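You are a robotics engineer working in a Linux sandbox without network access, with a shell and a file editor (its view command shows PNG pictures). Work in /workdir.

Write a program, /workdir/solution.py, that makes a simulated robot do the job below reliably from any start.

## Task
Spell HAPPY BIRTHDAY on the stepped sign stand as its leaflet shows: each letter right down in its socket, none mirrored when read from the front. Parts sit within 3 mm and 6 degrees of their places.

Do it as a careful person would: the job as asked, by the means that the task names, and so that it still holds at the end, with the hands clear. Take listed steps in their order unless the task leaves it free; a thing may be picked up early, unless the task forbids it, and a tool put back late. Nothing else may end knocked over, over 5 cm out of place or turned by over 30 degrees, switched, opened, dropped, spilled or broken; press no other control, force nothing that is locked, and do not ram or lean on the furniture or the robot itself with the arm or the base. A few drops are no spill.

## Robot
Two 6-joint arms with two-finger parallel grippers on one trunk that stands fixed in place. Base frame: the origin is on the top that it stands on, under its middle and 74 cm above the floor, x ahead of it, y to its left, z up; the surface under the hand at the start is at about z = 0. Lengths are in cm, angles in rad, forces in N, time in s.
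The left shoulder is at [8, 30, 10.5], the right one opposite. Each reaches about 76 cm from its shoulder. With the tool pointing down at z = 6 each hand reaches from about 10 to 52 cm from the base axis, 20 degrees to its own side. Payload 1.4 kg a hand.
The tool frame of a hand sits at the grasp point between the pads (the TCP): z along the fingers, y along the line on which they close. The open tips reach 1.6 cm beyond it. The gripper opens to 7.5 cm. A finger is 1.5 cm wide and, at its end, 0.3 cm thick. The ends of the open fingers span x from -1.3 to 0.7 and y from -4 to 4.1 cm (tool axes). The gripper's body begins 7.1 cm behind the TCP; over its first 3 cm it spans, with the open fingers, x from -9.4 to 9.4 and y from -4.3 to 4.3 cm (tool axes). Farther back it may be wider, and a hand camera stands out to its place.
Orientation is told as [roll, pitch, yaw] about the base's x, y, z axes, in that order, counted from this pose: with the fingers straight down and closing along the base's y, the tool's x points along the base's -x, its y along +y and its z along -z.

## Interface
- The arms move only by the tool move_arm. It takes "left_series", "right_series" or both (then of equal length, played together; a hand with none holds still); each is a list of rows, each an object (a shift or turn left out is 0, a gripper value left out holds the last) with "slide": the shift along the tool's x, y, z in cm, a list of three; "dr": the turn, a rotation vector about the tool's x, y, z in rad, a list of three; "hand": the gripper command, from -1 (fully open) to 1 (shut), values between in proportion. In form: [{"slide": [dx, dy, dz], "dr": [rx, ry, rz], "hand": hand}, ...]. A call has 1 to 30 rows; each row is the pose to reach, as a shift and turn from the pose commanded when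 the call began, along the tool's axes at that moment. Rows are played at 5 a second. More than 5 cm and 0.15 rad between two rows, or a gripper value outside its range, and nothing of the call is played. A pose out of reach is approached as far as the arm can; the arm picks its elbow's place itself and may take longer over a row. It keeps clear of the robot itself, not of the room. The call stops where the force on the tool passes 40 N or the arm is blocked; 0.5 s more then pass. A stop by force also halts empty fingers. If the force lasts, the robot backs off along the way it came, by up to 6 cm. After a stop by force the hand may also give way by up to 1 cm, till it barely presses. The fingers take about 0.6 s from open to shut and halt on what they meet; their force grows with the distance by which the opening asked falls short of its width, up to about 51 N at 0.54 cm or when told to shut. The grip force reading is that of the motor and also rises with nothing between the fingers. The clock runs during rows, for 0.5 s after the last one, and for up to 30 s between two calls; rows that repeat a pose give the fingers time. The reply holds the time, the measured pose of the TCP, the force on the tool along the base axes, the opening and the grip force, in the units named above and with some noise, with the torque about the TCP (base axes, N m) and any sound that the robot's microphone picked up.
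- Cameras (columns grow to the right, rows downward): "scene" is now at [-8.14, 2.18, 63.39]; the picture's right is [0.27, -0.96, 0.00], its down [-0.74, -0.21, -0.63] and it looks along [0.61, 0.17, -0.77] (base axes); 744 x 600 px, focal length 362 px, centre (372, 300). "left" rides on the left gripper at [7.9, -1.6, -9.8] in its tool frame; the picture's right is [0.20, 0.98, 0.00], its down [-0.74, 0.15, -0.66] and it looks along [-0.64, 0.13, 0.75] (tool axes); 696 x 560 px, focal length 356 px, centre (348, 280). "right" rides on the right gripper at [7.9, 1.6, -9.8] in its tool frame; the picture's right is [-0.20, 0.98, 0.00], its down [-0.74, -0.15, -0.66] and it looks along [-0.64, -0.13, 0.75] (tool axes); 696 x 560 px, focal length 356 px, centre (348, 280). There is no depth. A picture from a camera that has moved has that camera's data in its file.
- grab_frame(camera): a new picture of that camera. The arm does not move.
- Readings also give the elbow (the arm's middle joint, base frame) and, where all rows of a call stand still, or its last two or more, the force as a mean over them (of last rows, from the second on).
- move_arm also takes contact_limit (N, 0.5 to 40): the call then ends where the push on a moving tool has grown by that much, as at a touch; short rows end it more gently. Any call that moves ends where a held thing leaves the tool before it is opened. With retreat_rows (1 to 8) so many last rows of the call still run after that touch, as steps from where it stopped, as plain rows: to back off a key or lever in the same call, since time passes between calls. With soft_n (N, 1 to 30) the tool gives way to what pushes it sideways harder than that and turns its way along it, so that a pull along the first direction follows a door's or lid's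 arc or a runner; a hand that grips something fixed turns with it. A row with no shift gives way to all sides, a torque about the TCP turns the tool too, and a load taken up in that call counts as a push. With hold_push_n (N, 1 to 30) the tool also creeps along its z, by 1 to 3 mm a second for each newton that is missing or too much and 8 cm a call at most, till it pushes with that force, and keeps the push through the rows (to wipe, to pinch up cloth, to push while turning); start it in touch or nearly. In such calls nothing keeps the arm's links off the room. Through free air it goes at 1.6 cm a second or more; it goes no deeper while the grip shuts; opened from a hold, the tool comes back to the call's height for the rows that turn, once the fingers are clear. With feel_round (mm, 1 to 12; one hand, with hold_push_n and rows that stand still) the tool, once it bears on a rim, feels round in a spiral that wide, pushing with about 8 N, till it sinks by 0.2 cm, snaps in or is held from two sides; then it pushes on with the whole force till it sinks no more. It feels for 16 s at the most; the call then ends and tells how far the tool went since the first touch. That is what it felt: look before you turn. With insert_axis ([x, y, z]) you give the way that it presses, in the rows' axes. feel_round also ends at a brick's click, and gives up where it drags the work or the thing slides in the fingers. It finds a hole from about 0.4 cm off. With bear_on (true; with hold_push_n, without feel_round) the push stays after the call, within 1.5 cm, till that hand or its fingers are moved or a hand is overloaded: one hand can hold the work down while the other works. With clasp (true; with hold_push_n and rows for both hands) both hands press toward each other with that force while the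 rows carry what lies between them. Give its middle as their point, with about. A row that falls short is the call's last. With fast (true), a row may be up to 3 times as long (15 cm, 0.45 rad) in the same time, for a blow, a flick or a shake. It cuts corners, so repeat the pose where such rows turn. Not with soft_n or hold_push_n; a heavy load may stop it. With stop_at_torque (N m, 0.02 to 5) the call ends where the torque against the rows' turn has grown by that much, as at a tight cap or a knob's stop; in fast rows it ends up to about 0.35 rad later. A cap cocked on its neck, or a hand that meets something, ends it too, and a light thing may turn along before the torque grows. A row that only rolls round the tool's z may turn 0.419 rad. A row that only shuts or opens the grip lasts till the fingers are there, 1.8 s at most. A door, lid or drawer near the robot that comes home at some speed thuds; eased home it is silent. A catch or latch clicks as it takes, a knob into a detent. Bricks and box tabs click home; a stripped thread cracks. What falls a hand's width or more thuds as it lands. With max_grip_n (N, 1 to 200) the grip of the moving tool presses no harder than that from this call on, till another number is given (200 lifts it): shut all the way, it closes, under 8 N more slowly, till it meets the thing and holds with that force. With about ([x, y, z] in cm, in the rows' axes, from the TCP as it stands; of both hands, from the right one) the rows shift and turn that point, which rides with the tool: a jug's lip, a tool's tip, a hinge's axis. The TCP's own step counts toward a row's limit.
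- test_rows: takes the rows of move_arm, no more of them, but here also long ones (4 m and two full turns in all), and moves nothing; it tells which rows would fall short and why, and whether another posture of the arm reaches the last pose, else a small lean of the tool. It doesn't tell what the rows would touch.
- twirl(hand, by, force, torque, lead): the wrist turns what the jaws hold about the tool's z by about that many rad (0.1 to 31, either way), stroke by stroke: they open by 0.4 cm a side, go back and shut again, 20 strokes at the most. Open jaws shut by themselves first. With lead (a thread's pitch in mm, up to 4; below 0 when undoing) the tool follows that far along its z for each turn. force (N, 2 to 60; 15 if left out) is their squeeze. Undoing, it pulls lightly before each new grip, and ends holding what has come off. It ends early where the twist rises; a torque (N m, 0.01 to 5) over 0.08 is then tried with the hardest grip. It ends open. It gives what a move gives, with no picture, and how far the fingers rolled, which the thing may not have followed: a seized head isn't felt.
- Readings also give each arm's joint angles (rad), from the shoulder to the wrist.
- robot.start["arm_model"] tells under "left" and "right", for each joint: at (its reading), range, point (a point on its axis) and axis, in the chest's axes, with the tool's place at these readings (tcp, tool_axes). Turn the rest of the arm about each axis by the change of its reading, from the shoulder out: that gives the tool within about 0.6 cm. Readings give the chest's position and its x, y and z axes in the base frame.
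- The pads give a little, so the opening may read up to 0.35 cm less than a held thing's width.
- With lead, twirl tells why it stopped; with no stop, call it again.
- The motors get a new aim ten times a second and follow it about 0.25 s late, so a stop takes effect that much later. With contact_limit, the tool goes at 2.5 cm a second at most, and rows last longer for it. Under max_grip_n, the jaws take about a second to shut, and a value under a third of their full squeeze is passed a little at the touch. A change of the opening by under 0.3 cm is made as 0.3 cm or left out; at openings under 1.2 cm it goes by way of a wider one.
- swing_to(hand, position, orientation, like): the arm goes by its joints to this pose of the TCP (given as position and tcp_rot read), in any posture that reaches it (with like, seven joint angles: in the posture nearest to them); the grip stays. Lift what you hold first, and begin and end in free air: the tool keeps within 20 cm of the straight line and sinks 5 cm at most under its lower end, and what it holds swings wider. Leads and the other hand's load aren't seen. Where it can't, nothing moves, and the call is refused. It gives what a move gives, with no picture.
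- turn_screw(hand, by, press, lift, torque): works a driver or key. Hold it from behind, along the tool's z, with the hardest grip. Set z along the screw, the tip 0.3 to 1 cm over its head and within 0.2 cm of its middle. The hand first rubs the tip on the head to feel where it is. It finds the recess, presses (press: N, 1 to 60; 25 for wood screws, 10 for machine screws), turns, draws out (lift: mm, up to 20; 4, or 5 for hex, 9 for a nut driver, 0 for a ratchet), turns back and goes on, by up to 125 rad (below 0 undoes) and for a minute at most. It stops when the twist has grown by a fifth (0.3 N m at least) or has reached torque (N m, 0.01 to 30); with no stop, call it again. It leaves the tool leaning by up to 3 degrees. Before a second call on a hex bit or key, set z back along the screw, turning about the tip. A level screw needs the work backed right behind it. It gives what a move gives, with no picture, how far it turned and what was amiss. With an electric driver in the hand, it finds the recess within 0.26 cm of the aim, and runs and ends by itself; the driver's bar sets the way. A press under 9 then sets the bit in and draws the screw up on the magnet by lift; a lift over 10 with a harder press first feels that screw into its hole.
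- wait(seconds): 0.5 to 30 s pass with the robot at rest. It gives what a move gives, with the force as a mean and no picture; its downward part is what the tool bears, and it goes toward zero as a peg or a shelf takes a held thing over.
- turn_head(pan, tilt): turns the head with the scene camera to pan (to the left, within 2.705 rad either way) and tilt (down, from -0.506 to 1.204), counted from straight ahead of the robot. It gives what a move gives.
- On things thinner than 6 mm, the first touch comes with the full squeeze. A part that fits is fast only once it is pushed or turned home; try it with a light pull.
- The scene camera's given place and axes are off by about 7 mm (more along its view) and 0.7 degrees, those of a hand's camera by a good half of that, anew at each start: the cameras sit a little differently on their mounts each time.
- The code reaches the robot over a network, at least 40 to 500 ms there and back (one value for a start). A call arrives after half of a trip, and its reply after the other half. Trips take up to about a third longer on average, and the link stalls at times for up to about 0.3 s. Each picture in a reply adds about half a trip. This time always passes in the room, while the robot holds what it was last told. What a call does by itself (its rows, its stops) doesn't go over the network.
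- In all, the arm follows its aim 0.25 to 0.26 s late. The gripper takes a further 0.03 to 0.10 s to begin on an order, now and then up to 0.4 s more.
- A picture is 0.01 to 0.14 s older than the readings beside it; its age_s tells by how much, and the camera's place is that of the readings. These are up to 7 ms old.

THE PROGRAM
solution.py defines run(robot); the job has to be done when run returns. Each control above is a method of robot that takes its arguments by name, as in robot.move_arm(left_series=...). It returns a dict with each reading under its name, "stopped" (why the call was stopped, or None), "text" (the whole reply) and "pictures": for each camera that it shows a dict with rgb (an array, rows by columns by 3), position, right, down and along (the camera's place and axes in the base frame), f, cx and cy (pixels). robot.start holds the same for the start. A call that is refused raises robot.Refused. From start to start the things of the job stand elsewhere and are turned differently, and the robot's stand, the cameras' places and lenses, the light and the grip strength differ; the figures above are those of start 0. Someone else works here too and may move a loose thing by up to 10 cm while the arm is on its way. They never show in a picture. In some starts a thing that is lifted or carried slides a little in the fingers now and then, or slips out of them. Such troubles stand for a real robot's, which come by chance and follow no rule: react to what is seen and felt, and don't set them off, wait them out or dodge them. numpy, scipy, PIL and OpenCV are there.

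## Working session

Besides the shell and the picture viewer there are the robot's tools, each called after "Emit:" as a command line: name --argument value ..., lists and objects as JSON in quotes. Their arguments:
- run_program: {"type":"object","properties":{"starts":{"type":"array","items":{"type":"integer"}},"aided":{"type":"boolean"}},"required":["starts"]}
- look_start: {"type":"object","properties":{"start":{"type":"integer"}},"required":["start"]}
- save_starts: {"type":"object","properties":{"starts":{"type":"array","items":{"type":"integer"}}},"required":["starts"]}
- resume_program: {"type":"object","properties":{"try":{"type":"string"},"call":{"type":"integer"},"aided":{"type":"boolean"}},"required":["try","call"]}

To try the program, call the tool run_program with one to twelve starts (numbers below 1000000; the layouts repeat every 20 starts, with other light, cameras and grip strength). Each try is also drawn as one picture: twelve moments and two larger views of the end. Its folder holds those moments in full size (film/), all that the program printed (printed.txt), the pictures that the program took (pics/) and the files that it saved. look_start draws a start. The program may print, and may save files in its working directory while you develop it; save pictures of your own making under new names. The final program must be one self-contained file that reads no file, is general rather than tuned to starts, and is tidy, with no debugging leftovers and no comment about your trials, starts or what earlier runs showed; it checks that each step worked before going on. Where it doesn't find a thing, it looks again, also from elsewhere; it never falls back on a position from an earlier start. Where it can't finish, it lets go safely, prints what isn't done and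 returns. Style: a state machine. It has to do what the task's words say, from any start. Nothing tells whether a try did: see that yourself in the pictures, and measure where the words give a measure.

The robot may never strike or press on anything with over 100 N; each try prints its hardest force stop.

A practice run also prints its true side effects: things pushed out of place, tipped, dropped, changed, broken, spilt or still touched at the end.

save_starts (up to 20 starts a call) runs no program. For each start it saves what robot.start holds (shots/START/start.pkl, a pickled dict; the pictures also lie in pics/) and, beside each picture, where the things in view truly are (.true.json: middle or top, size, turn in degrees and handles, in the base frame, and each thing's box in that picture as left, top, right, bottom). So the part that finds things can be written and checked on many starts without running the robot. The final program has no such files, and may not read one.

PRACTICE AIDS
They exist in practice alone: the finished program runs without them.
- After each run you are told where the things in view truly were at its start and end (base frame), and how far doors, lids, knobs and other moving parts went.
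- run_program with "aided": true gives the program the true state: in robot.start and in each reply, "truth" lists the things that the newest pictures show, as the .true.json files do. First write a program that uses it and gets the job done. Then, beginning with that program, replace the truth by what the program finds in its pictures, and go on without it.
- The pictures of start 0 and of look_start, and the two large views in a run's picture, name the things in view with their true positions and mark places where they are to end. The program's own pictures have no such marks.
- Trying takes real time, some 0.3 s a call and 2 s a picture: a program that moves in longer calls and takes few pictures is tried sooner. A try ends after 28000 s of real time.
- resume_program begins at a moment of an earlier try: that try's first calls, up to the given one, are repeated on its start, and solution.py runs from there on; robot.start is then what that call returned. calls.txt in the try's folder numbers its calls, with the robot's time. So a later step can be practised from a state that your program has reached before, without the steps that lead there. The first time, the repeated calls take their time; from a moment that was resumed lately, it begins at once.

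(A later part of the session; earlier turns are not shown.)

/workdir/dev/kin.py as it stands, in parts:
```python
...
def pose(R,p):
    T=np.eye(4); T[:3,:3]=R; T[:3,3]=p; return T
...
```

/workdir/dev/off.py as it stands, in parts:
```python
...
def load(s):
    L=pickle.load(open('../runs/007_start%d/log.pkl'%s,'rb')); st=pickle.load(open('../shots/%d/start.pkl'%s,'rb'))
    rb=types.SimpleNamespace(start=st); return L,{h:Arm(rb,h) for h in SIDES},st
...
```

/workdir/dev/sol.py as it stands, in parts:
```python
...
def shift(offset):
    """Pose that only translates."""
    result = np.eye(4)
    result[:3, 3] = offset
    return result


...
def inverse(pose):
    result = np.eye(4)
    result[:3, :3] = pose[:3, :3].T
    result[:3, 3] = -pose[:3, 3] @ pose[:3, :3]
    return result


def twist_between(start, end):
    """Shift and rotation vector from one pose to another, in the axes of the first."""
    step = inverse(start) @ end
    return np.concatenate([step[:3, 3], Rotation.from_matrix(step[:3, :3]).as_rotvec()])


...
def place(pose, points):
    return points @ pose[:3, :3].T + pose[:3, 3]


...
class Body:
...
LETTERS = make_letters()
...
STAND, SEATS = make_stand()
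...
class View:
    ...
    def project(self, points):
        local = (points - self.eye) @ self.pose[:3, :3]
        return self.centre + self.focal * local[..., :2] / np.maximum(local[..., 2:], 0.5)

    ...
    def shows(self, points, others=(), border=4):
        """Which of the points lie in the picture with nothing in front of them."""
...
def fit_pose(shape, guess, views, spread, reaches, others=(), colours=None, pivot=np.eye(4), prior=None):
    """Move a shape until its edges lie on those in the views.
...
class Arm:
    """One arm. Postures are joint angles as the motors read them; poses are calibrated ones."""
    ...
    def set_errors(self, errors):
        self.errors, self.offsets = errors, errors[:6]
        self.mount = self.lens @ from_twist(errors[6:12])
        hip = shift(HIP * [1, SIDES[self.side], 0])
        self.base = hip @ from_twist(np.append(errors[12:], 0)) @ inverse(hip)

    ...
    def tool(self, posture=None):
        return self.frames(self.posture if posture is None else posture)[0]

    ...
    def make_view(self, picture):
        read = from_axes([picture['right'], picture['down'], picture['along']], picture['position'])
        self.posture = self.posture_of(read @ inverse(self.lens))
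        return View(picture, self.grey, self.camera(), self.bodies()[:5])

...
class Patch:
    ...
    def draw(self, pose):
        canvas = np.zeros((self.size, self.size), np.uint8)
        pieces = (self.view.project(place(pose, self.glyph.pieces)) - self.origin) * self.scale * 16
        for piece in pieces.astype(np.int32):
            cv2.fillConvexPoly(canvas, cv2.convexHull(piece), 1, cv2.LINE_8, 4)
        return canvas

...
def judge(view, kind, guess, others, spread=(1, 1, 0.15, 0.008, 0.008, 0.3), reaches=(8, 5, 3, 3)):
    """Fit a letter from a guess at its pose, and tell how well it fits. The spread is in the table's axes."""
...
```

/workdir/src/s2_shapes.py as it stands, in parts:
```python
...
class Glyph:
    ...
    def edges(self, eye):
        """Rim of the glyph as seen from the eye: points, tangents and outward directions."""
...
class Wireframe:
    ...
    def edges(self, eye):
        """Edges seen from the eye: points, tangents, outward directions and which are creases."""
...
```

```bash
cd /workdir; cat src/s8_job.py; for f in dbg.py exp4.py off.py build.py; do echo "#### $f"; cat dev/$f; done; ls runs/010_start3 runs/010_start3/pics; cat runs/010_start3/printed.txt
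```

```text
# ---------------------------------------------------------------- the job

PARKED = np.array([-1.0, -0.35, 0.95, 1.35, math.pi / 2, 0.0])
GOOD = 0.75     # quality from which a letter counts as recognised
HOLDS = [(face_hold(height, half, lean), 0.3 * (height > 3.5) + 2.5 * (lean - 0.15) ** 2)
         for height in (3.4, 3.9) for half in (0, math.pi) for lean in np.radians([-20, -10, 0, 10, 20, 28, 36])]


@dataclass
class Errand:
    """One letter taken by one arm from where it is to a seat, or to a spot on the table if seat is None."""
    letter: Letter
    arm: Arm
    hold: np.ndarray        # pose of the tool in the letter's frame
    target: np.ndarray      # pose of the letter, in the stand's frame if it goes to a seat
    seat: int
    cost: float


class Job:
    """The state machine. Each state is a method that returns the next state, or None at the end."""

    def __init__(self, robot):
        self.robot = robot
        self.arms = [Arm(robot, side) for side in SIDES]
        self.room = Room(self.arms)
        self.scene_grey = table_colour(np.asarray(robot.start['pictures']['scene']['rgb'])[250:500, 150:600])
        self.scene_error = np.eye(4)
        self.hints = []
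        self.errand = None
        self.hold = None        # pose of the tool in the frame of the letter that it holds, if any

    # ------------------------------------------------------------ helpers

    def travel(self, arm, posture, opening=None):
        """Bring an arm to a posture through free air, with the other one out of the way."""
        if posture is None:
            raise Halted('out of reach')
        for other in self.arms:
            if other is not arm and abs(other.posture - PARKED).max() > 0.1:
                self.follow(other, PARKED)
        self.follow(arm, posture, opening)

    def follow(self, arm, posture, opening=None):
        if not arm.in_step:
            arm.get_in_step()
        hold = self.hold if self.errand and self.errand.arm is arm else None
        for via in self.room.route(arm, posture, round(max(opening or 0, arm.opening), 1), hold):
            arm.sweep(via, opening)

    def look_from_head(self):
        picture = self.robot.grab_frame(camera='scene')['pictures']['scene']
        pose = from_axes([picture['right'], picture['down'], picture['along']], picture['position'])
        return View(picture, self.scene_grey, pose @ self.scene_error, [body for arm in self.arms for body in arm.bodies()])

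    def observe(self, view):
        """Bring the list of loose letters up to date with a picture."""
        room = self.room
        for letter in list(room.loose):
            others, glyph = room.bodies(but=letter), letter.shape.solids[0]
            marks = place(letter.pose, np.insert(glyph.segments.mean(1), 1, 0, axis=1))
            if view.shows(np.vstack([marks, place(letter.pose, glyph.bounds.corners)]), others).mean() < 0.6:
                continue
            again = judge(view, letter.kind, letter.pose, others)
            if again.quality > 0.65:
                if again.range < 1.3 * letter.range or difference(letter.kind, again.pose, letter.pose)[0] > 0.025 * again.range:
                    letter.pose, letter.range, letter.quality = again.pose, again.range, again.quality
            elif again.quality < 0.45 and again.range < 85:
                room.loose.remove(letter)
        for kind, pixels in colour_patches(view, room.loose + list(room.seated.values()), [room.stand, room.leaflet]):
            letter = match_letter(view, kind, pixels, room.bodies(), [np.eye(4)])
            if letter.quality > GOOD:
                room.loose = [other for other in room.loose if np.linalg.norm(other.middle - letter.middle) > 2] + [letter]
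            elif letter.quality > 0.3:
                self.hints.append((kind, letter.middle))

    def look_at(self, target, distances, arms=None, rate=None):
        """Take a picture of a point from the best place for it; None if there is no such place."""
        choices = []
        for arm in arms or self.arms:
            for posture in self.room.viewpoints(arm, target, distances, FULL_OPENING):
                eye = arm.camera(posture)[:3, 3]
                if all(body.cast(eye, target[None])[0] > 1 - 3 / np.linalg.norm(target - eye) for body in self.room.bodies()):
                    choices.append((0.15 * np.linalg.norm(posture - arm.posture) + (rate(eye) if rate else 0), arm, posture))
        for _, arm, posture in sorted(choices, key=lambda choice: choice[0])[:3]:
            try:
                self.travel(arm, posture, FULL_OPENING)
            except Halted:
                continue
            return arm.look()
        return None

    def missing(self):
        kinds = [kind for number, (kind, _) in enumerate(SEATS) if number not in self.room.seated]
        for letter in self.room.loose:
            if letter.kind in kinds:
                kinds.remove(letter.kind)
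        return kinds

    # ------------------------------------------------------------ states

    def prepare(self):
        """Draw both arms back, and find the stand and its leaflet from the head."""
        for arm in self.arms:
            arm.get_in_step()
            arm.sweep(np.append(arm.posture[0], PARKED[1:]), FULL_OPENING)
            arm.sweep(PARKED)
        view = self.look_from_head()
        fit = find_stand(view)
        self.room.set_stand(on_table(*fit.pose[:2, 3], heading(fit.pose)))
        self.room.leaflet.pose = find_leaflet([view], self.room.stand.pose)
        return self.calibrate

    def calibrate(self):
        """Look at the stand with each hand from many sides, to learn where the hands truly are."""
        room, shots = self.room, []
        for arm in self.arms:
            postures = np.vstack([room.viewpoints(arm, place(room.stand.pose, np.array([aside, 0, 4])), (26, 34), FULL_OPENING, 5)
                                  for aside in (-5, 5)])
            chosen = [postures[np.linalg.norm(postures - np.median(postures, axis=0), axis=1).argmin()]]
            while len(chosen) < 8:
                chosen.append(postures[np.linalg.norm(postures[:, None] - chosen, axis=2).min(1).argmax()])
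            while chosen:
                posture = chosen.pop(int(np.linalg.norm(chosen - arm.posture, axis=1).argmin()))
                try:
                    self.travel(arm, posture)
                except Halted:
                    continue
                view = arm.look()
                shots.append((arm, arm.posture, view))
        self.travel(self.arms[-1], PARKED)
        for search in (True, False):
            sightings = []
            for arm, posture, view in shots:
                view.pose = arm.camera(posture)
                fit = sight_stand(view, room.stand.pose, search=search)
                if fit:
                    sightings.append(Sighting(arm, posture, view, fit))
            stand, misfits = calibrate(sightings, room.stand.pose)
            if misfits.max() > 3:
                sightings = [each for each, misfit in zip(sightings, misfits) if misfit <= 3]
                stand, misfits = calibrate(sightings, stand)
            room.set_stand(stand)
            note('calibration', len(shots), len(sightings), misfits.round(1))
        head = self.look_from_head()
        pose = room.stand.pose @ inverse(find_stand(head).pose) @ head.pose
        self.scene_error, head.pose = self.scene_error @ inverse(head.pose) @ pose, pose
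        room.leaflet.pose = find_leaflet([head], room.stand.pose)
        self.observe(head)
        return self.search

    def search(self):
        """Look round the stand with the hands until all letters are found."""
        room = self.room
        spots = [place(room.stand.pose, np.array([x, y, 2.5])) for x, y in
                 ((-28, -12), (-30, 4), (-14, -22), (28, -12), (30, 6), (0, -16), (14, -22), (-38, -20), (-40, -4), (40, -8))]
        while self.missing() and spots:
            view = self.look_at(spots.pop(0), (34,))
            if view:
                self.observe(view)
        note('search', self.missing(), len(room.loose))
        return self.choose

    def direct_errands(self, letter, number):
        room, errands = self.room, []
        for arm, (hold, cost) in itertools.product(self.arms, HOLDS):
            pick = room.table_station(arm, letter.pose, hold, letter)
            for target in likenesses(letter.kind, SEATS[number][1]) if pick else ():
                drop = room.seat_station(arm, room.stand.pose @ target, hold, letter)
                if drop:
                    errands.append(Errand(letter, arm, hold, target, number, cost + pick.cost + 1.5 * drop.cost))
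        return errands

    def choose(self):
        """Plan for the next letter in the leaflet's order."""
        room = self.room
        number = next((number for number in range(len(SEATS)) if number not in room.seated), None)
        if number is None:
            return None
        errands = [errand for letter in room.loose if letter.kind == SEATS[number][0] for errand in self.direct_errands(letter, number)]
        self.errand = min(errands, key=lambda errand: errand.cost)
        return self.pick

    def pick(self):
        room, errand = self.room, self.errand
        arm, letter = errand.arm, errand.letter
        station = room.table_station(arm, letter.pose, errand.hold, letter)
        self.travel(arm, arm.aim(station.gate), APPROACH_OPENING)
        planned = letter.pose
        self.observe(arm.look())
        if letter not in room.loose or np.max(difference(letter.kind, planned, letter.pose) / np.array([1.0, 0.15])) > 1:
            return self.choose
        tool = letter.pose @ errand.hold
        arm.settle(shift(3.8 * Z) @ tool, 0.2)
        arm.settle(tool, 0.12)
        seen = judge(arm.look(), letter.kind, letter.pose, room.bodies(but=letter))
        note('pick', seen.quality, twist_between(letter.pose, seen.pose), twist_between(tool, arm.tool()))
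        before = arm.tool()
        arm.set_opening(0, 5)
        self.hold = inverse(seen.pose) @ before
        room.loose.remove(letter)
        note('grip', arm.opening)
        arm.glide(station.gate, step=1.5)
        return self.carry

    def run(self):
        state = self.prepare
        while state:
            state = state()


def note(*words):
    pass

#### dbg.py

import pickle, time, traceback
np.set_printoptions(precision=3, suppress=True, linewidth=200)
LOG = []
class Tap:
    def __init__(s, robot):
        s.r = robot; s.start = robot.start; s.Refused = robot.Refused; s.n = 0; s.truth = None; s.last = robot.start
    def __getattr__(s, name):
        f = getattr(s.r, name)
        def g(**kw):
            r = f(**kw); s.n += 1
            if r.get('truth'): s.truth = r['truth']
            if name != 'grab_frame': s.last = r
            if r['stopped'] or any('out of reach' in k for k in r): note('STOP', name, r['stopped'], [(k, r[k]) for k in r if 'out of reach' in k])
            return r
        return g
TAP = [None]
def note(*words):
    print('[%d]' % TAP[0].n, *[round(float(w), 3) if isinstance(w, (float, np.floating)) else w for w in words])
_make = Arm.make_view
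def make_view(self, picture):
    v = _make(self, picture); job = JOB[0]
    LOG.append(dict(n=TAP[0].n, side=self.side, pic={k: (cv2.imencode('.png', x, [cv2.IMWRITE_PNG_COMPRESSION, 1])[1] if k == 'rgb' else x) for k, x in picture.items()}, grey=self.grey, errors=self.errors, posture=self.posture, opening=self.opening,
                    stand=job.room.stand.pose, leaflet=job.room.leaflet.pose, seated=list(job.room.seated), loose=[(l.kind, l.pose) for l in job.room.loose], hold=job.hold, state=STATE[0],
                    errand=job.errand and (job.errand.letter.kind, job.errand.arm.side, job.errand.hold, job.errand.target, job.errand.seat, job.errand.letter.pose), truth=TAP[0].truth))
    return v
Arm.make_view = make_view
JOB = [None]; STATE = ['']
def debug_run(robot, cls):
    TAP[0] = Tap(robot); job = JOB[0] = cls(TAP[0])
    try:
        job.run()
    except Exception:
        print(traceback.format_exc())
    pickle.dump(LOG, open('log.pkl', 'wb'))
    print('calls', TAP[0].n, 'pictures', len(LOG), 'cpu', round(time.process_time()))
#### exp4.py

class Exp(Job):
    def carry(self):
        room, errand = self.room, self.errand; arm = errand.arm; kind = errand.letter.kind
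        STATE[0] = 'lifted'; arm.look()
        station = room.seat_station(arm, room.stand.pose @ errand.target, errand.hold)
        self.travel(arm, arm.aim(station.gate)); STATE[0] = 'gate'; arm.look()
        arm.settle(shift(1.3 * Z) @ room.stand.pose @ errand.target @ self.hold); STATE[0] = 'hover'; arm.look()
        arm.glide(station.gate)
        # show the letter to the other hand
        other = self.arms[1 - self.arms.index(arm)]; sg = SIDES[arm.side]
        self.travel(arm, arm.aim(shift([28, 4 * sg, 15]) @ turn(-sg * 0.0 * Z) @ turn(-0.2 * Y) @ DOWN))
        mid = place(arm.tool() @ inverse(self.hold), 0.5 * Z)
        for dx in (0, -8):
            eye = mid + [dx, -sg * 17, -0.3]; al = unit(mid - eye); r = unit(np.cross(al, Z)); best = None
            for roll in np.arange(0, 6.28, 0.2):
                C = from_axes([r, np.cross(al, r), al], eye) @ turn(roll * Z); q = other.aim(C @ inverse(other.mount @ SIGHT_LINE), 0.1)
                if q is not None:
                    c = room.clearance(other, q, 7.5)[0]
                    if best is None or c > best[0]: best = (c, q)
            note('side', best)
            if best and best[0] > -1:
                self.follow(other, best[1]); STATE[0] = 'side'; other.look()
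        return None
def run(robot):
    debug_run(robot, Exp)
#### off.py
import pickle,glob,types,sys
from sol import *
import sol
np.set_printoptions(precision=3,suppress=True,linewidth=200)
def tpose(t): return on_table(*t['centre'][:2],math.radians(t['yaw']))
def load(s):
    L=pickle.load(open('../runs/007_start%d/log.pkl'%s,'rb')); st=pickle.load(open('../shots/%d/start.pkl'%s,'rb'))
    rb=types.SimpleNamespace(start=st); return L,{h:Arm(rb,h) for h in SIDES},st
def draw(view,bodies,others=(),gain=140):
    im=np.clip(view.image[:,:,::-1]*gain,0,255).astype(np.uint8).copy(); k=3
    im=cv2.resize(im,None,fx=k,fy=k,interpolation=cv2.INTER_CUBIC)
    for b in bodies:
        oth=[o for o in others if o is not b]
        for col,rim in b.shape.rims.items():
            P=place(b.pose,rim.edges(place(inverse(b.pose),view.eye))[0]); P=P[view.shows(P,[b,*oth])]
            for q in view.project(P): cv2.circle(im,tuple(((q+0.5)*k*16-8).astype(int)),16,(0,0,255),-1,cv2.LINE_AA,4)
        P,uv,n,_=view.find_edges(b,oth,3,None); e=view.edge_errors(b.pose,np.eye(4),P,uv,n)[0]
        for q in view.project(place(b.pose,P))[abs(e)<0.9]: cv2.circle(im,tuple(((q+0.5)*k*16-8).astype(int)),18,(0,255,0),-1,cv2.LINE_AA,4)
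    return im
def crop(view,im,P,r,size=300):
    c=(view.project(P)+0.5)*3; s=r*view.focal/view.depth(P)*3*2/size
    return cv2.warpAffine(im,np.array([[s,0,c[0]-s*size/2],[0,s,c[1]-s*size/2]]),(size,size),flags=cv2.WARP_INVERSE_MAP|cv2.INTER_AREA)
if __name__=='__main__':
  import time
  out={}
  for s in (3,10,15):
    L,arms,st=load(s); S=[]; t0=time.time()
    p=st['pictures']['scene']; v=View(p,table_colour(p['rgb'][250:500,150:600]),from_axes([p['right'],p['down'],p['along']],p['position']))
    f=find_stand(v); stand=on_table(*f.pose[:2,3],heading(f.pose)); tr=[t for t in L[-1]['truth'] if 'stand' in t['name']]
    print(s,'scene',f.hits,f.share,stand[:2,3],math.degrees(heading(stand)),time.time()-t0, tr and (tr[0]['centre'],tr[0]['yaw']))
    n=0
    for l in L:
        if l['tag']==('stand',):
            n+=1
            if n%2: continue
            a=arms[l['cam']]; v=a.make_view(l['pic']); f=sight_stand(v,stand)
            if f: S.append(Sighting(a,a.posture,v,f))
    print(len(S),n//2,time.time()-t0,np.round([x.fit.share for x in S],2))
    stand,mis=calibrate(S,stand); bad=[x for x,m in zip(S,mis) if m>4]; S=[x for x,m in zip(S,mis) if m<=4]; stand,mis=calibrate(S,stand); print(stand[:2,3],math.degrees(heading(stand)),mis.round(1),time.time()-t0)
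    for a in arms.values(): print(a.errors[:6]*57,a.errors[6:9],a.errors[9:12]*57,a.errors[12:15],a.errors[15:]*57,find_fingertips([x.view for x in S if x.arm is a]).ravel())
    out[s]=(stand,{h:a.errors for h,a in arms.items()})
  pickle.dump(out,open('cal.pkl','wb'))
#### build.py
import glob,sys
src=''.join(open(f).read() for f in sorted(glob.glob('/workdir/src/s[0-9]*.py')))
open('/workdir/dev/sol.py','w').write(src)
if len(sys.argv)>1:
    extra=''.join(open('/workdir/dev/'+f).read() for f in sys.argv[1:] if f!='final')
    open('/workdir/solution.py','w').write(src+extra)
runs/010_start3:
calls.txt
film
film.png
log.pkl
pics
printed.txt
solution.py

runs/010_start3/pics:
000_left.json
000_left.png
000_right.json
000_right.png
000_scene.json
000_scene.png
009_scene.json
009_scene.png
012_left.json
012_left.png
014_left.json
014_left.png
017_left.json
017_left.png
020_left.json
020_left.png
022_left.json
022_left.png
025_left.json
025_left.png
031_left.json
031_left.png
033_left.json
033_left.png
040_right.json
040_right.png
042_right.json
042_right.png
045_right.json
045_right.png
047_right.json
047_right.png
050_right.json
050_right.png
053_right.json
053_right.png
055_right.json
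055_right.png
059_right.json
059_right.png
066_scene.json
066_scene.png
070_left.json
070_left.png
078_left.json
078_left.png
082_left.json
082_left.png
084_left.json
084_left.png
090_left.json
090_left.png
[48] calibration 16 16 [1.1 0.5 0.7 0.4 0.6 0.8 0.5 0.7 0.6 0.5 0.4 1.3 0.6 0.5 0.6 0.6]
[48] calibration 16 16 [1.1 0.5 0.8 0.4 0.6 0.8 0.5 0.8 0.6 0.4 0.3 0.7 0.6 0.4 0.7 0.6]
[49] search [] 13
[59] pick 0.741 [-0.155 -0.179 -0.157  0.    -0.     0.013] [ 0.139 -0.077 -0.007 -0.004  0.002 -0.003]
[60] grip 1.25
[71] side (np.float64(-3.3334021474470923), array([ 0.557, -0.194,  2.265,  0.104,  0.598, -0.626]))
[71] side (np.float64(-1.7986250256201535), array([ 0.326,  0.266,  2.623, -1.245,  0.459,  1.222]))
calls 71 pictures 21 cpu 9
```

View /workdir/runs/010_start3/pics/078_left.png

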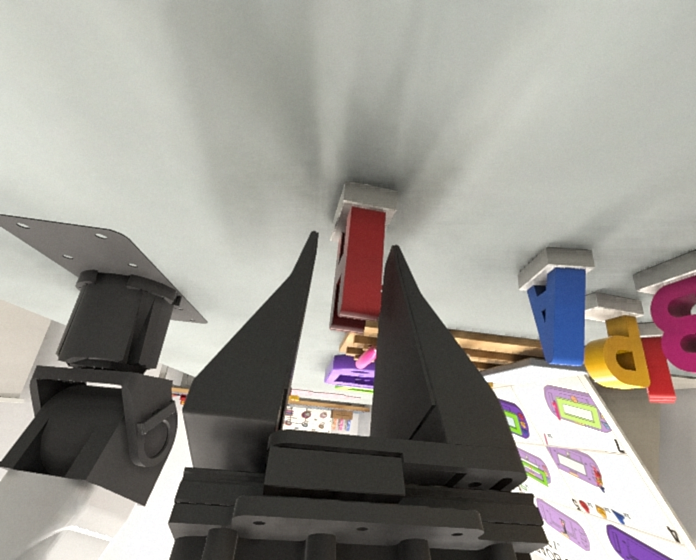

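View /workdir/runs/010_start3/pics/082_left.png

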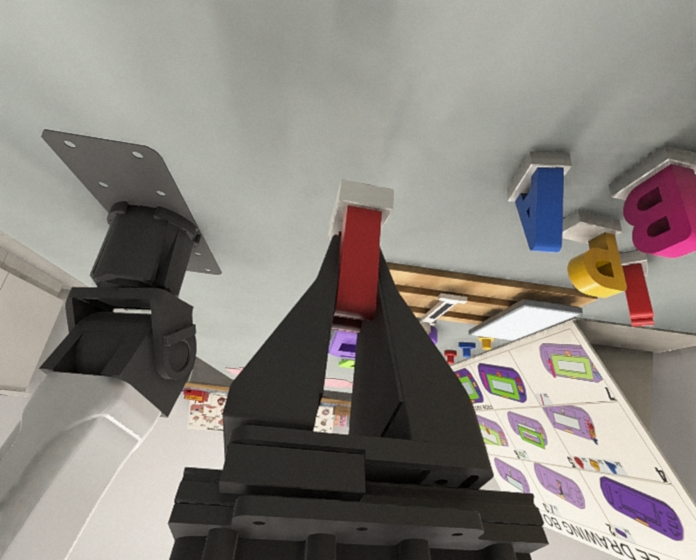

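View /workdir/runs/010_start3/pics/090_left.png

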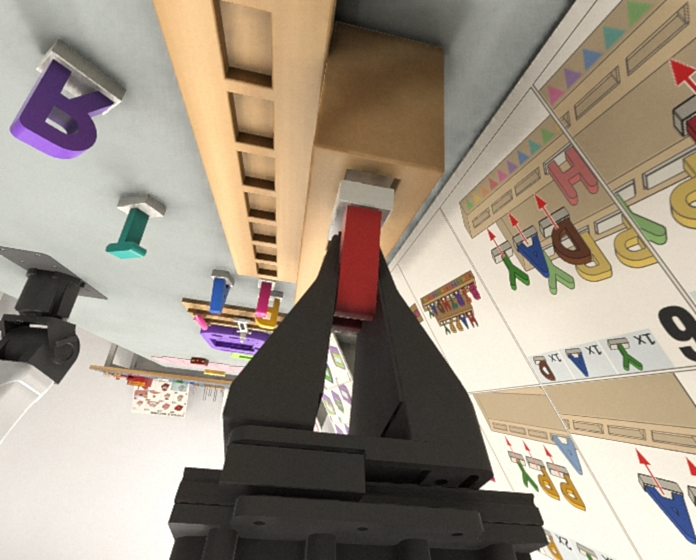

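```bash
cd /workdir; cat runs/010_start3/calls.txt | tail -45 | cut -c1-200
```

```text
27 80.6 s move_arm
28 86.8 s move_arm
29 87.3 s grab_frame
30 90.7 s move_arm
31 91.2 s grab_frame
32 94.3 s move_arm
33 94.8 s grab_frame
34 97.4 s move_arm
35 97.9 s grab_frame
36 102.2 s move_arm
37 102.6 s grab_frame
38 108.3 s move_arm
39 108.8 s grab_frame
40 112.2 s move_arm
41 112.7 s grab_frame
42 118.9 s move_arm
43 124.9 s move_arm
44 125.4 s grab_frame
45 127.5 s move_arm
46 132.3 s move_arm
47 137.1 s move_arm
48 138.7 s move_arm
49 142.5 s grab_frame
50 150.7 s move_arm
51 156.2 s move_arm
52 156.7 s grab_frame
53 159.1 s move_arm
54 160.4 s move_arm
55 162.4 s move_arm
56 163.8 s move_arm
57 165.2 s move_arm
58 166.5 s move_arm
59 167.0 s grab_frame
60 169.4 s move_arm
61 171.7 s move_arm
62 172.1 s grab_frame
63 176.8 s move_arm
64 177.2 s grab_frame
65 179.9 s move_arm
66 181.3 s move_arm
67 182.6 s move_arm
68 184.0 s move_arm
69 184.5 s grab_frame
70 187.1 s move_arm
71 192.3 s move_arm
```

```bash
cd /workdir/dev; cat > lg.py <<'E'
import pickle,glob,types,sys
from sol import *
import sol
from off import draw,crop,tpose
np.set_printoptions(precision=3,suppress=True,linewidth=200)
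_st=pickle.load(open('../shots/0/start.pkl','rb'))
def loadlog(run):
    L=pickle.load(open(glob.glob('../runs/%s/log.pkl'%run)[0],'rb')); return L
def viewof(l):
    a=Arm(types.SimpleNamespace(start=_st),l['side']); a.set_errors(l['errors']); a.grey=l['grey']; a.opening=l['opening']
    pic=dict(l['pic']); pic['rgb']=cv2.imdecode(pic['rgb'],1)
    v=a.make_view(pic); return a,v
def wire(im,view,body,col=(255,255,0),k=3):
    for s in body.shape.solids:
        if hasattr(s,'corners'):
            p=view.project(place(body.pose,s.corners)); h=cv2.convexHull(((p+0.5)*k).astype(np.int32)); cv2.polylines(im,[h],True,col,1,cv2.LINE_AA)
E
cat > t6.py <<'E'
from lg import *
L=loadlog('010_start3')
ims=[]
for l in L[-4:]:
    a,v=viewof(l); print(l['n'],l['state'],l['opening'])
    kind=l['errand'][0]; shape=LETTERS[kind]
    if l['hold'] is None:
        f=judge(v,kind,l['errand'][5],[]); pose=f.pose
        print(' tool in letter',twist_between(l['errand'][2],inverse(pose)@a.tool()))
        f=fit_pose(shape,pose,[v],[1,1,1,.1,.1,.1],(6,4,3,3),pivot=shift(2*Z)); pose=f.pose
        print(' free',twist_between(l['errand'][2],inverse(pose)@a.tool()),f.hits,f.sought)
    else:
        f=fit_pose(shape,a.tool()@inverse(l['hold']),[v],[.3,.3,.3,.05,.1,.05],(10,6,4,3,3),pivot=l['hold']); pose=f.pose
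        print(' hold',twist_between(l['errand'][2],inverse(pose)@a.tool()),'prior',twist_between(l['errand'][2],l['hold']),f.hits,f.sought)
        print('  sd',np.sqrt(np.diag(np.linalg.inv(f.information))))
    bodies=[Body(shape,pose)]
    if l['state'] in('gate','hover'):
        seat=SEATS[l['errand'][4]][1]
        g=fit_pose(STAND,l['stand'],[v],[.5,.5,.5,.02,.02,.02],(10,6,4,3,3),bodies,pivot=seat@shift(.75*Z))
        print(' stand',twist_between(l['stand']@seat,g.pose@seat),g.hits,g.sought,np.sqrt(np.diag(np.linalg.inv(g.information))))
        print(' letter in seat',twist_between(g.pose@l['errand'][3],pose))
        bodies.append(Body(STAND,g.pose))
    im=draw(v,bodies,bodies)
    for b in v.screens[:3]: wire(im,v,b)
    ims.append(im[300:1200,700:1500])
cv2.imwrite('../view/a.png',np.hstack(ims[::3])); cv2.imwrite('../view/b.png',np.hstack(ims[1:3]))
E
python t6.py
```

```text
59  2.93
 tool in letter [ 0.206 -0.25  -0.22   0.002  0.001  0.008]
 free [ 0.155 -0.23  -0.131 -0.016 -0.034  0.008] 85 153
62 lifted 1.25
 hold [ 0.107 -0.083 -0.132 -0.016 -0.029  0.016] prior [ 0.206 -0.25  -0.22   0.002  0.001  0.008] 40 99
  sd [0.062 0.054 0.125 0.014 0.054 0.017]
64 gate 1.25
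 hold [ 0.138 -0.097 -0.289  0.016  0.013  0.016] prior [ 0.206 -0.25  -0.22   0.002  0.001  0.008] 42 100
  sd [0.049 0.037 0.069 0.014 0.041 0.02 ]
 stand [ 0.037  0.016 -0.013  0.003 -0.002  0.001] 240 414 [0.038 0.018 0.047 0.004 0.002 0.002]
 letter in seat [-0.326 -0.231  6.097 -0.002  0.003  0.026]
69 hover 1.25
 hold [ 0.142 -0.091 -0.223 -0.016 -0.024  0.008] prior [ 0.206 -0.25  -0.22   0.002  0.001  0.008] 60 100
  sd [0.042 0.033 0.073 0.011 0.037 0.02 ]
 stand [ 0.137  0.065 -0.147 -0.016 -0.002  0.   ] 273 386 [0.026 0.012 0.028 0.003 0.001 0.001]
 letter in seat [ 0.397  0.411  1.425 -0.001 -0.025 -0.006]
```

View /workdir/view/a.png

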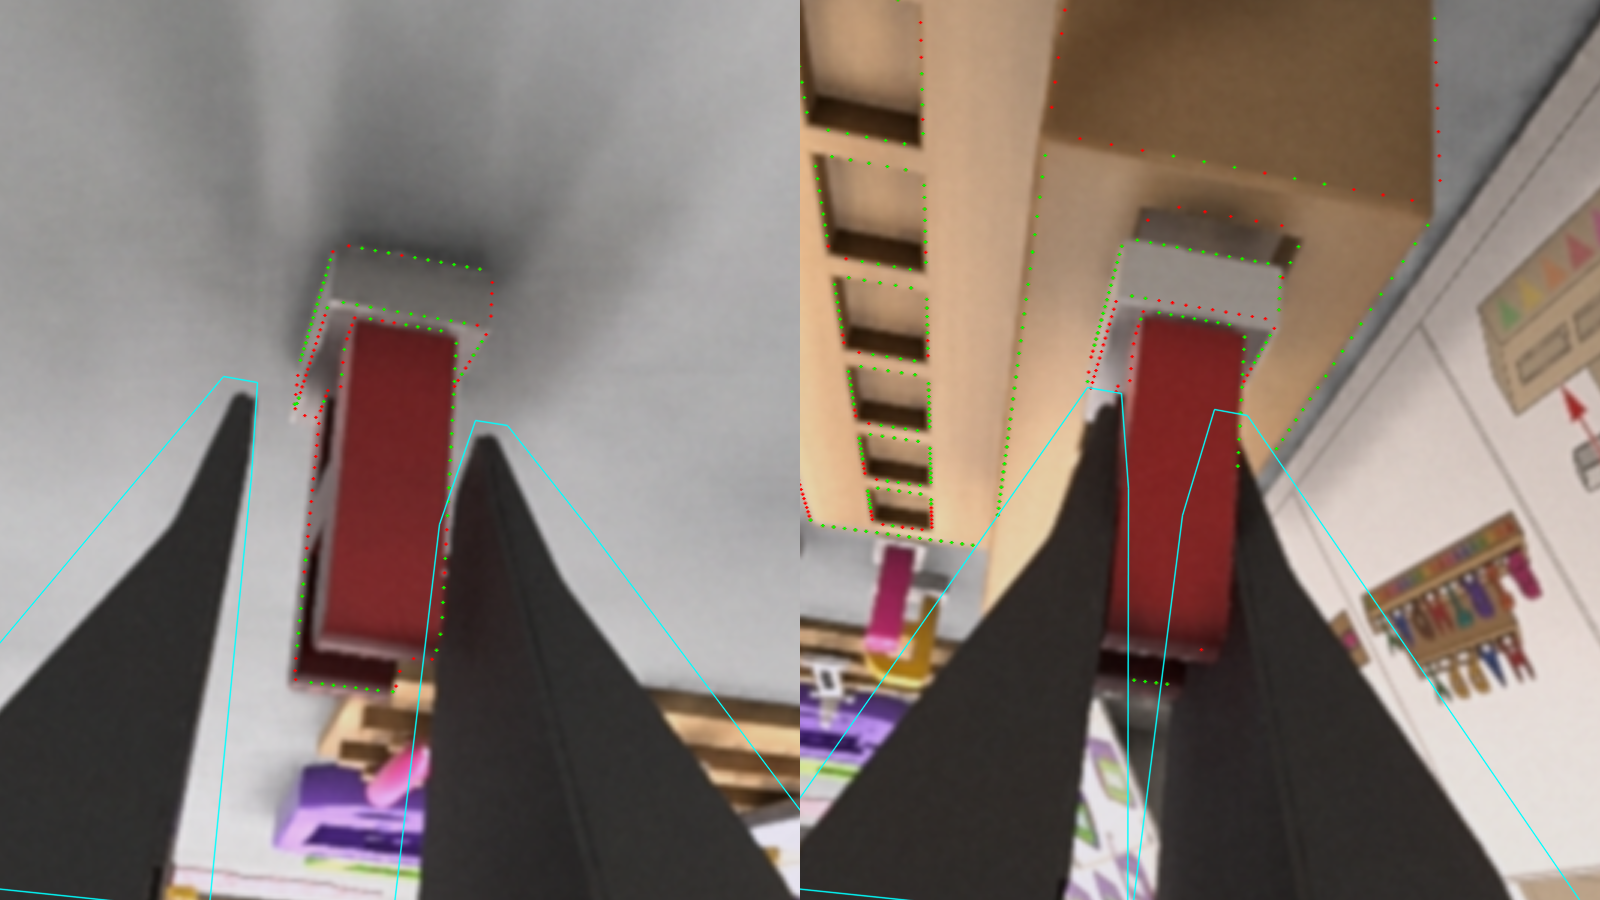

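```bash
cd /workdir/dev; cat > t7.py <<'E'
from lg import *
L=loadlog('010_start3')
ims=[]
for l in L[-4:]:
    im=cv2.imdecode(l['pic']['rgb'],1)[:,:,::-1]
    c=im[165:265,315:415].astype(np.float32); c=np.clip((c/255)**0.8*300,0,255).astype(np.uint8)
    ims.append(cv2.resize(c,None,fx=7,fy=7,interpolation=cv2.INTER_CUBIC))
cv2.imwrite('../view/a.png',np.vstack([np.hstack(ims[:2]),np.hstack(ims[2:])]))
E
python t7.py
```

```text
(no output)
```

View /workdir/view/a.png

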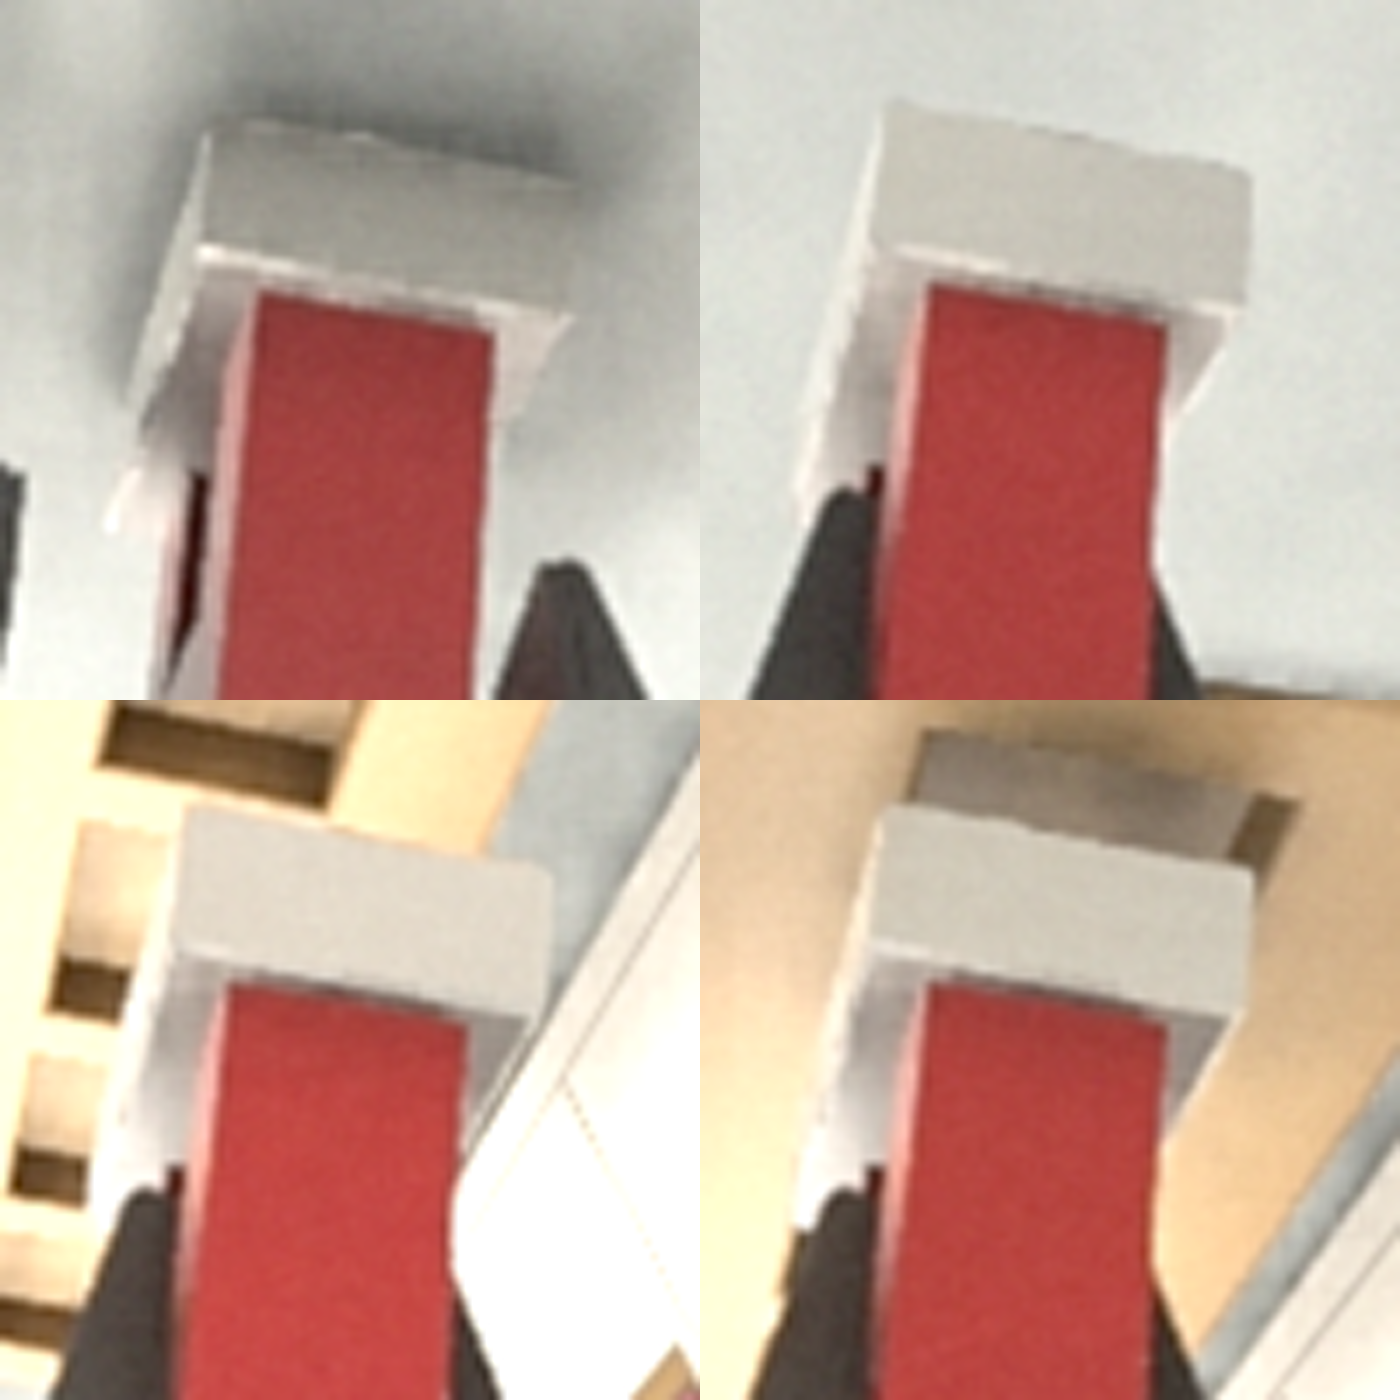

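View /workdir/view/b.png

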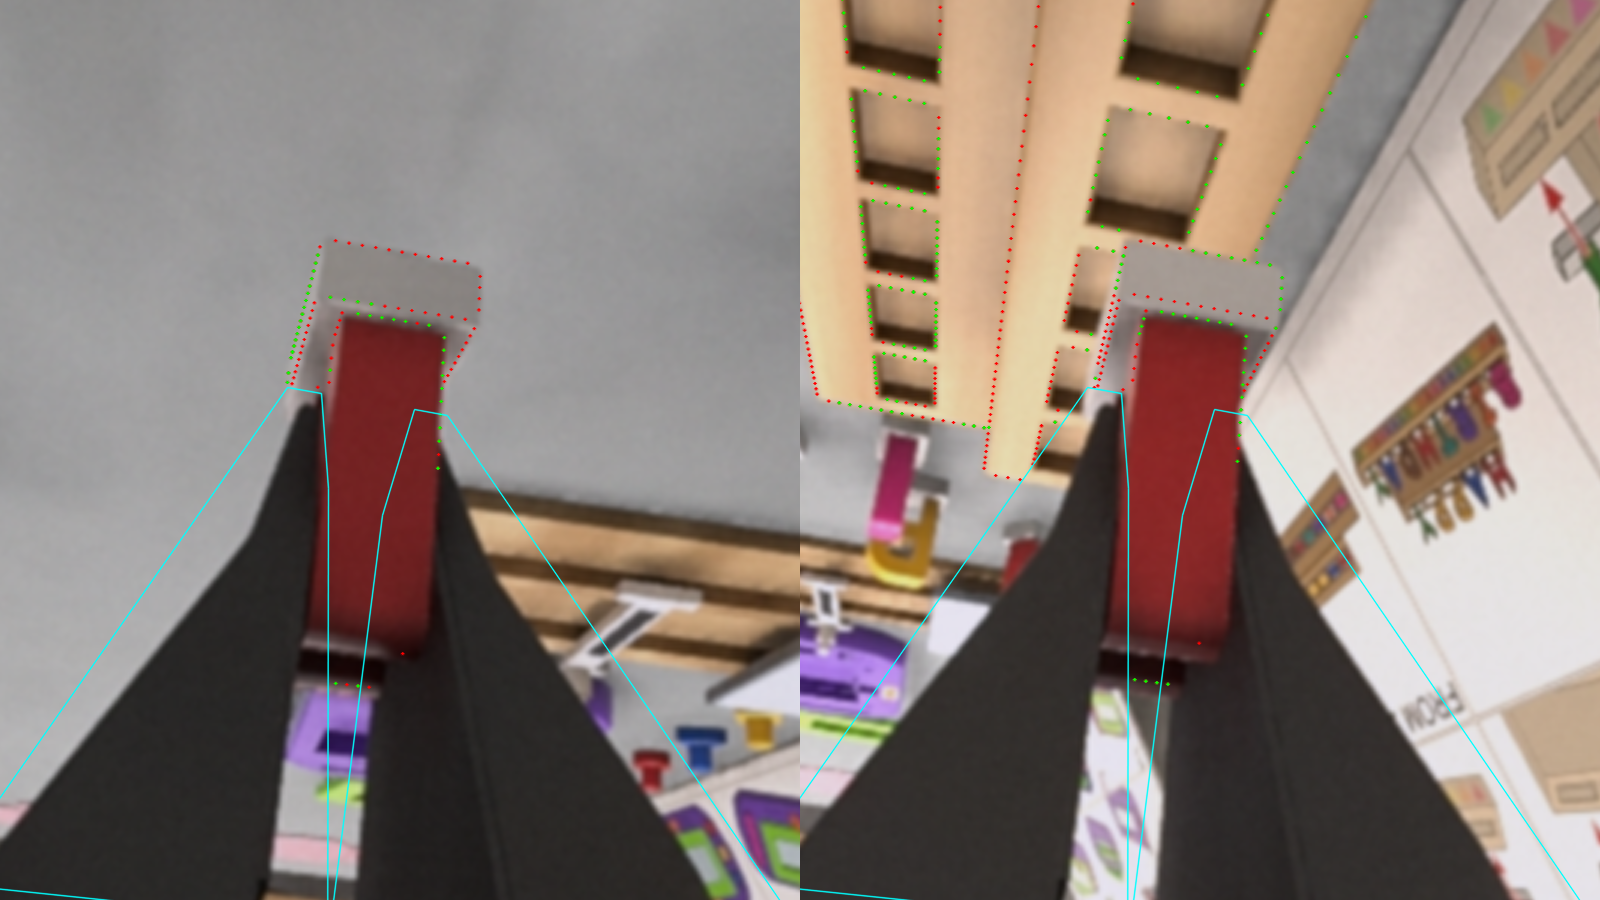

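```bash
cd /workdir/dev; cat > t8.py <<'E'
from lg import *
L=loadlog('010_start3')
vs=[viewof(l) for l in L[:8]]
a=vs[0][0]
med=np.median([v.image for _,v in vs],axis=0)
im=np.clip(med[:,:,::-1]**0.7*330,0,255).astype(np.uint8)
v=vs[0][1]; v.pose=a.mount
im=cv2.resize(im,None,fx=2,fy=2,interpolation=cv2.INTER_CUBIC)
for sg in (-1,1):
    for x in np.arange(-3,2.1,1):
        P=np.array([[x,sg*3.75,z] for z in np.linspace(-7,2,10)]); p=(v.project(P)+.5)*2
        for q,z in zip(p,P[:,2]): cv2.circle(im,tuple(q.astype(int)),3 if x==0 or z==0 else 2,(0,255,0) if x==0 else (0,0,255) if z!=0 else (255,255,0),-1)
cv2.imwrite('../view/a.png',im[380:])
E
python t8.py
```

```text
(no output)
```

View /workdir/view/a.png

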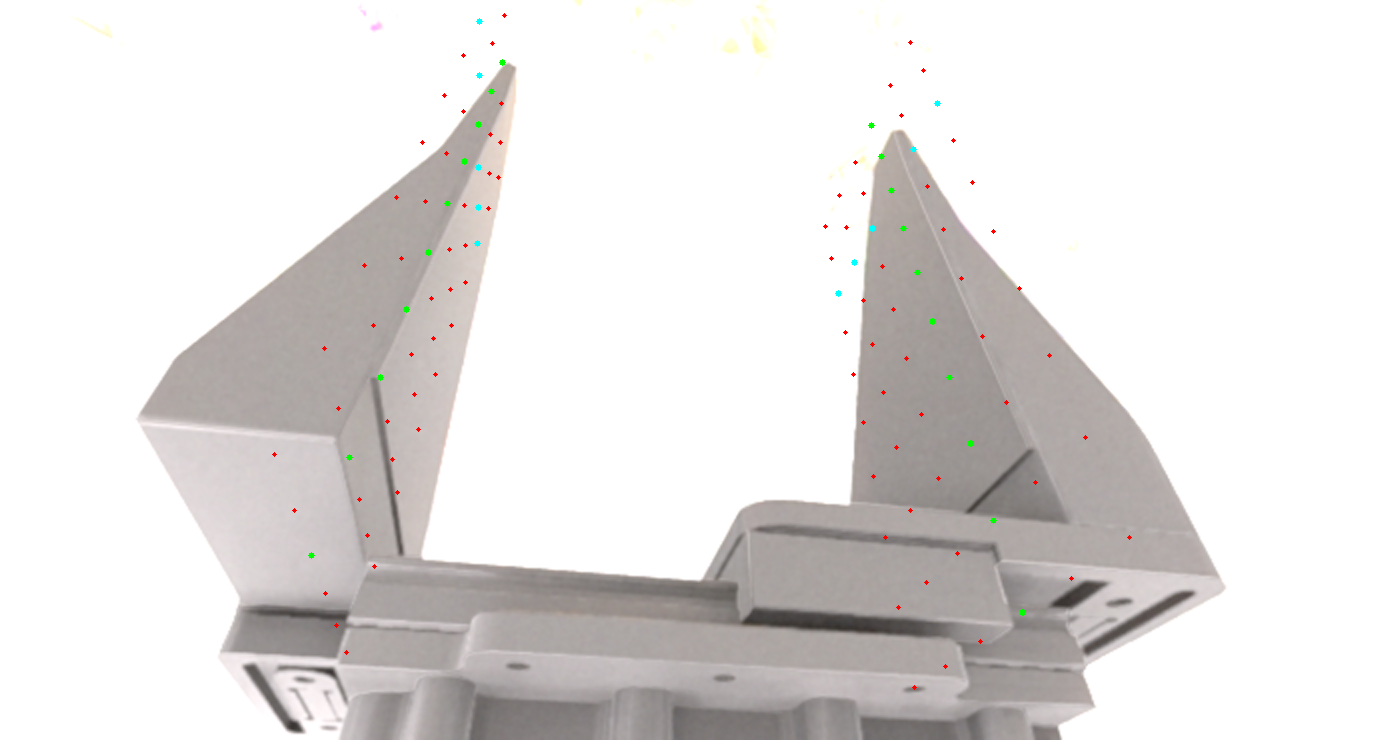

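```bash
cd /workdir/dev; cat > t9.py <<'E'
from lg import *
L=loadlog('010_start3')
l=L[-1]; a,v=viewof(l)
im=cv2.imdecode(l['pic']['rgb'],1)[:,:,::-1]
c=cv2.resize(im[0:260,240:470],None,fx=5,fy=5,interpolation=cv2.INTER_CUBIC)
seat=SEATS[0][1]
g=fit_pose(STAND,l['stand'],[v],[.5,.5,.5,.02,.02,.02],(10,6,4,3,3),[],pivot=seat@shift(.75*Z))
P=place(g.pose,STAND.rims['wood'].edges(place(inverse(g.pose),v.eye))[0]); P=P[v.shows(P,[Body(STAND,g.pose)])]
for q in v.project(P): cv2.circle(c,tuple((((q+0.5)-[240,0])*5*16-8).astype(int)),24,(0,0,255),-1,cv2.LINE_AA,4)
cv2.imwrite('../view/a.png',c)
print(l['pic']['f'],l['pic']['cx'],l['pic']['cy'])
E
python t9.py; sed -n 1,60p ba2.py
```

```text
355.6 348.0 280.0
from off import *
cal=pickle.load(open('cal.pkl','rb'))
views=[]
for s in (3,10,15):
    L,arms,st=load(s); stand=cal[s][0]
    for h in arms: arms[h].errors=cal[s][1][h]
    for l in [l for l in L if l['tag']==('stand',)][::2]:
        a=arms[l['cam']]; v=a.make_view(l['pic']); f=sight_stand(v,stand,search=False)
        v.mask("wood"); del v.hue,v.saturation,v.value
        if f and gap(f.pose,stand)[0]<1: views.append([v,f.pose,(s,a.side,a.posture)])
    del L
D=dict(L2=10.546,y0=-5.745,y1=0.82,y2=5.79,h1=2.2,h2=6.8,sx=1.641,sy=1.038,c1=-2.49,c2=3.3,L1=16.567,hb=0.0)
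def model(D):
    sol.STEPS=(('HAPPY',D['L2'],D['y1'],D['y2'],D['h2'],D['c2']),('BIRTHDAY',D['L1'],D['y0'],D['y1'],D['h1'],D['c1'])); sol.SOCKET=np.array([D['sx'],D['sy'],0.75])
    return make_stand()[0]
keys=['L2','L1','y1','y2','h1','sx','sy','c1','c2','h2']
for it in range(4):
    S=model(D); P0=S.rims['wood'].points; dP=[]
    for k in keys:
        P1=model(dict(D,**{k:D[k]+1e-5})).rims['wood'].points; dP.append((P1-P0)/1e-5)
    Hs=0;gs=0; res=[]
    from scipy.spatial import cKDTree
    tree=cKDTree(P0)
    for w in views:
        v=w[0]; w[1]=fit_pose(S,w[1],[v],np.repeat([2,0.1],3),(3,3)).pose
        P,uv,n,_=v.find_edges(Body(S,w[1]),(),3,None); e,A=v.edge_errors(w[1],np.zeros(3),P,uv,n); i=tree.query(P)[1]
        B=np.array([dot(d[i],A[:,:3]) for d in dP]).T; wt=1/(1+(e/0.7)**2)**2*(P[:,2]>0.01)
        AA=np.linalg.inv(A.T@(A*wt[:,None])); AB=A.T@(B*wt[:,None]); Hs=Hs+B.T@(B*wt[:,None])-AB.T@AA@AB; gs=gs+B.T@(wt*e)-AB.T@AA@(A.T@(wt*e))
        res.append(np.column_stack([i,e/np.linalg.norm(A[:,:3],axis=1)]))
    Hs[-1,-1]+=1e7
    for k,d in zip(keys,-np.linalg.solve(Hs,gs)): D[k]+=d
    print({k:round(float(x),3) for k,x in D.items()})
res=np.vstack(res); W=S.rims['wood']
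import collections
g=collections.defaultdict(list)
for i,e in res:
    i=int(i); t=abs(W.tangents[i]); key=(W.crease[i],'xyz'[t.argmax()],tuple(W.second[i].astype(int)) ,round(W.points[i][2],1) if t[2]<0.5 else (round(W.points[i][0]),round(W.points[i][1])))
    g[key].append(e)
for k,e in sorted(g.items(),key=str): 
    if len(e)>60: print(*[str(a).replace('np.int64','') for a in k],len(e),np.median(e).round(3),np.std(e).round(3))
```

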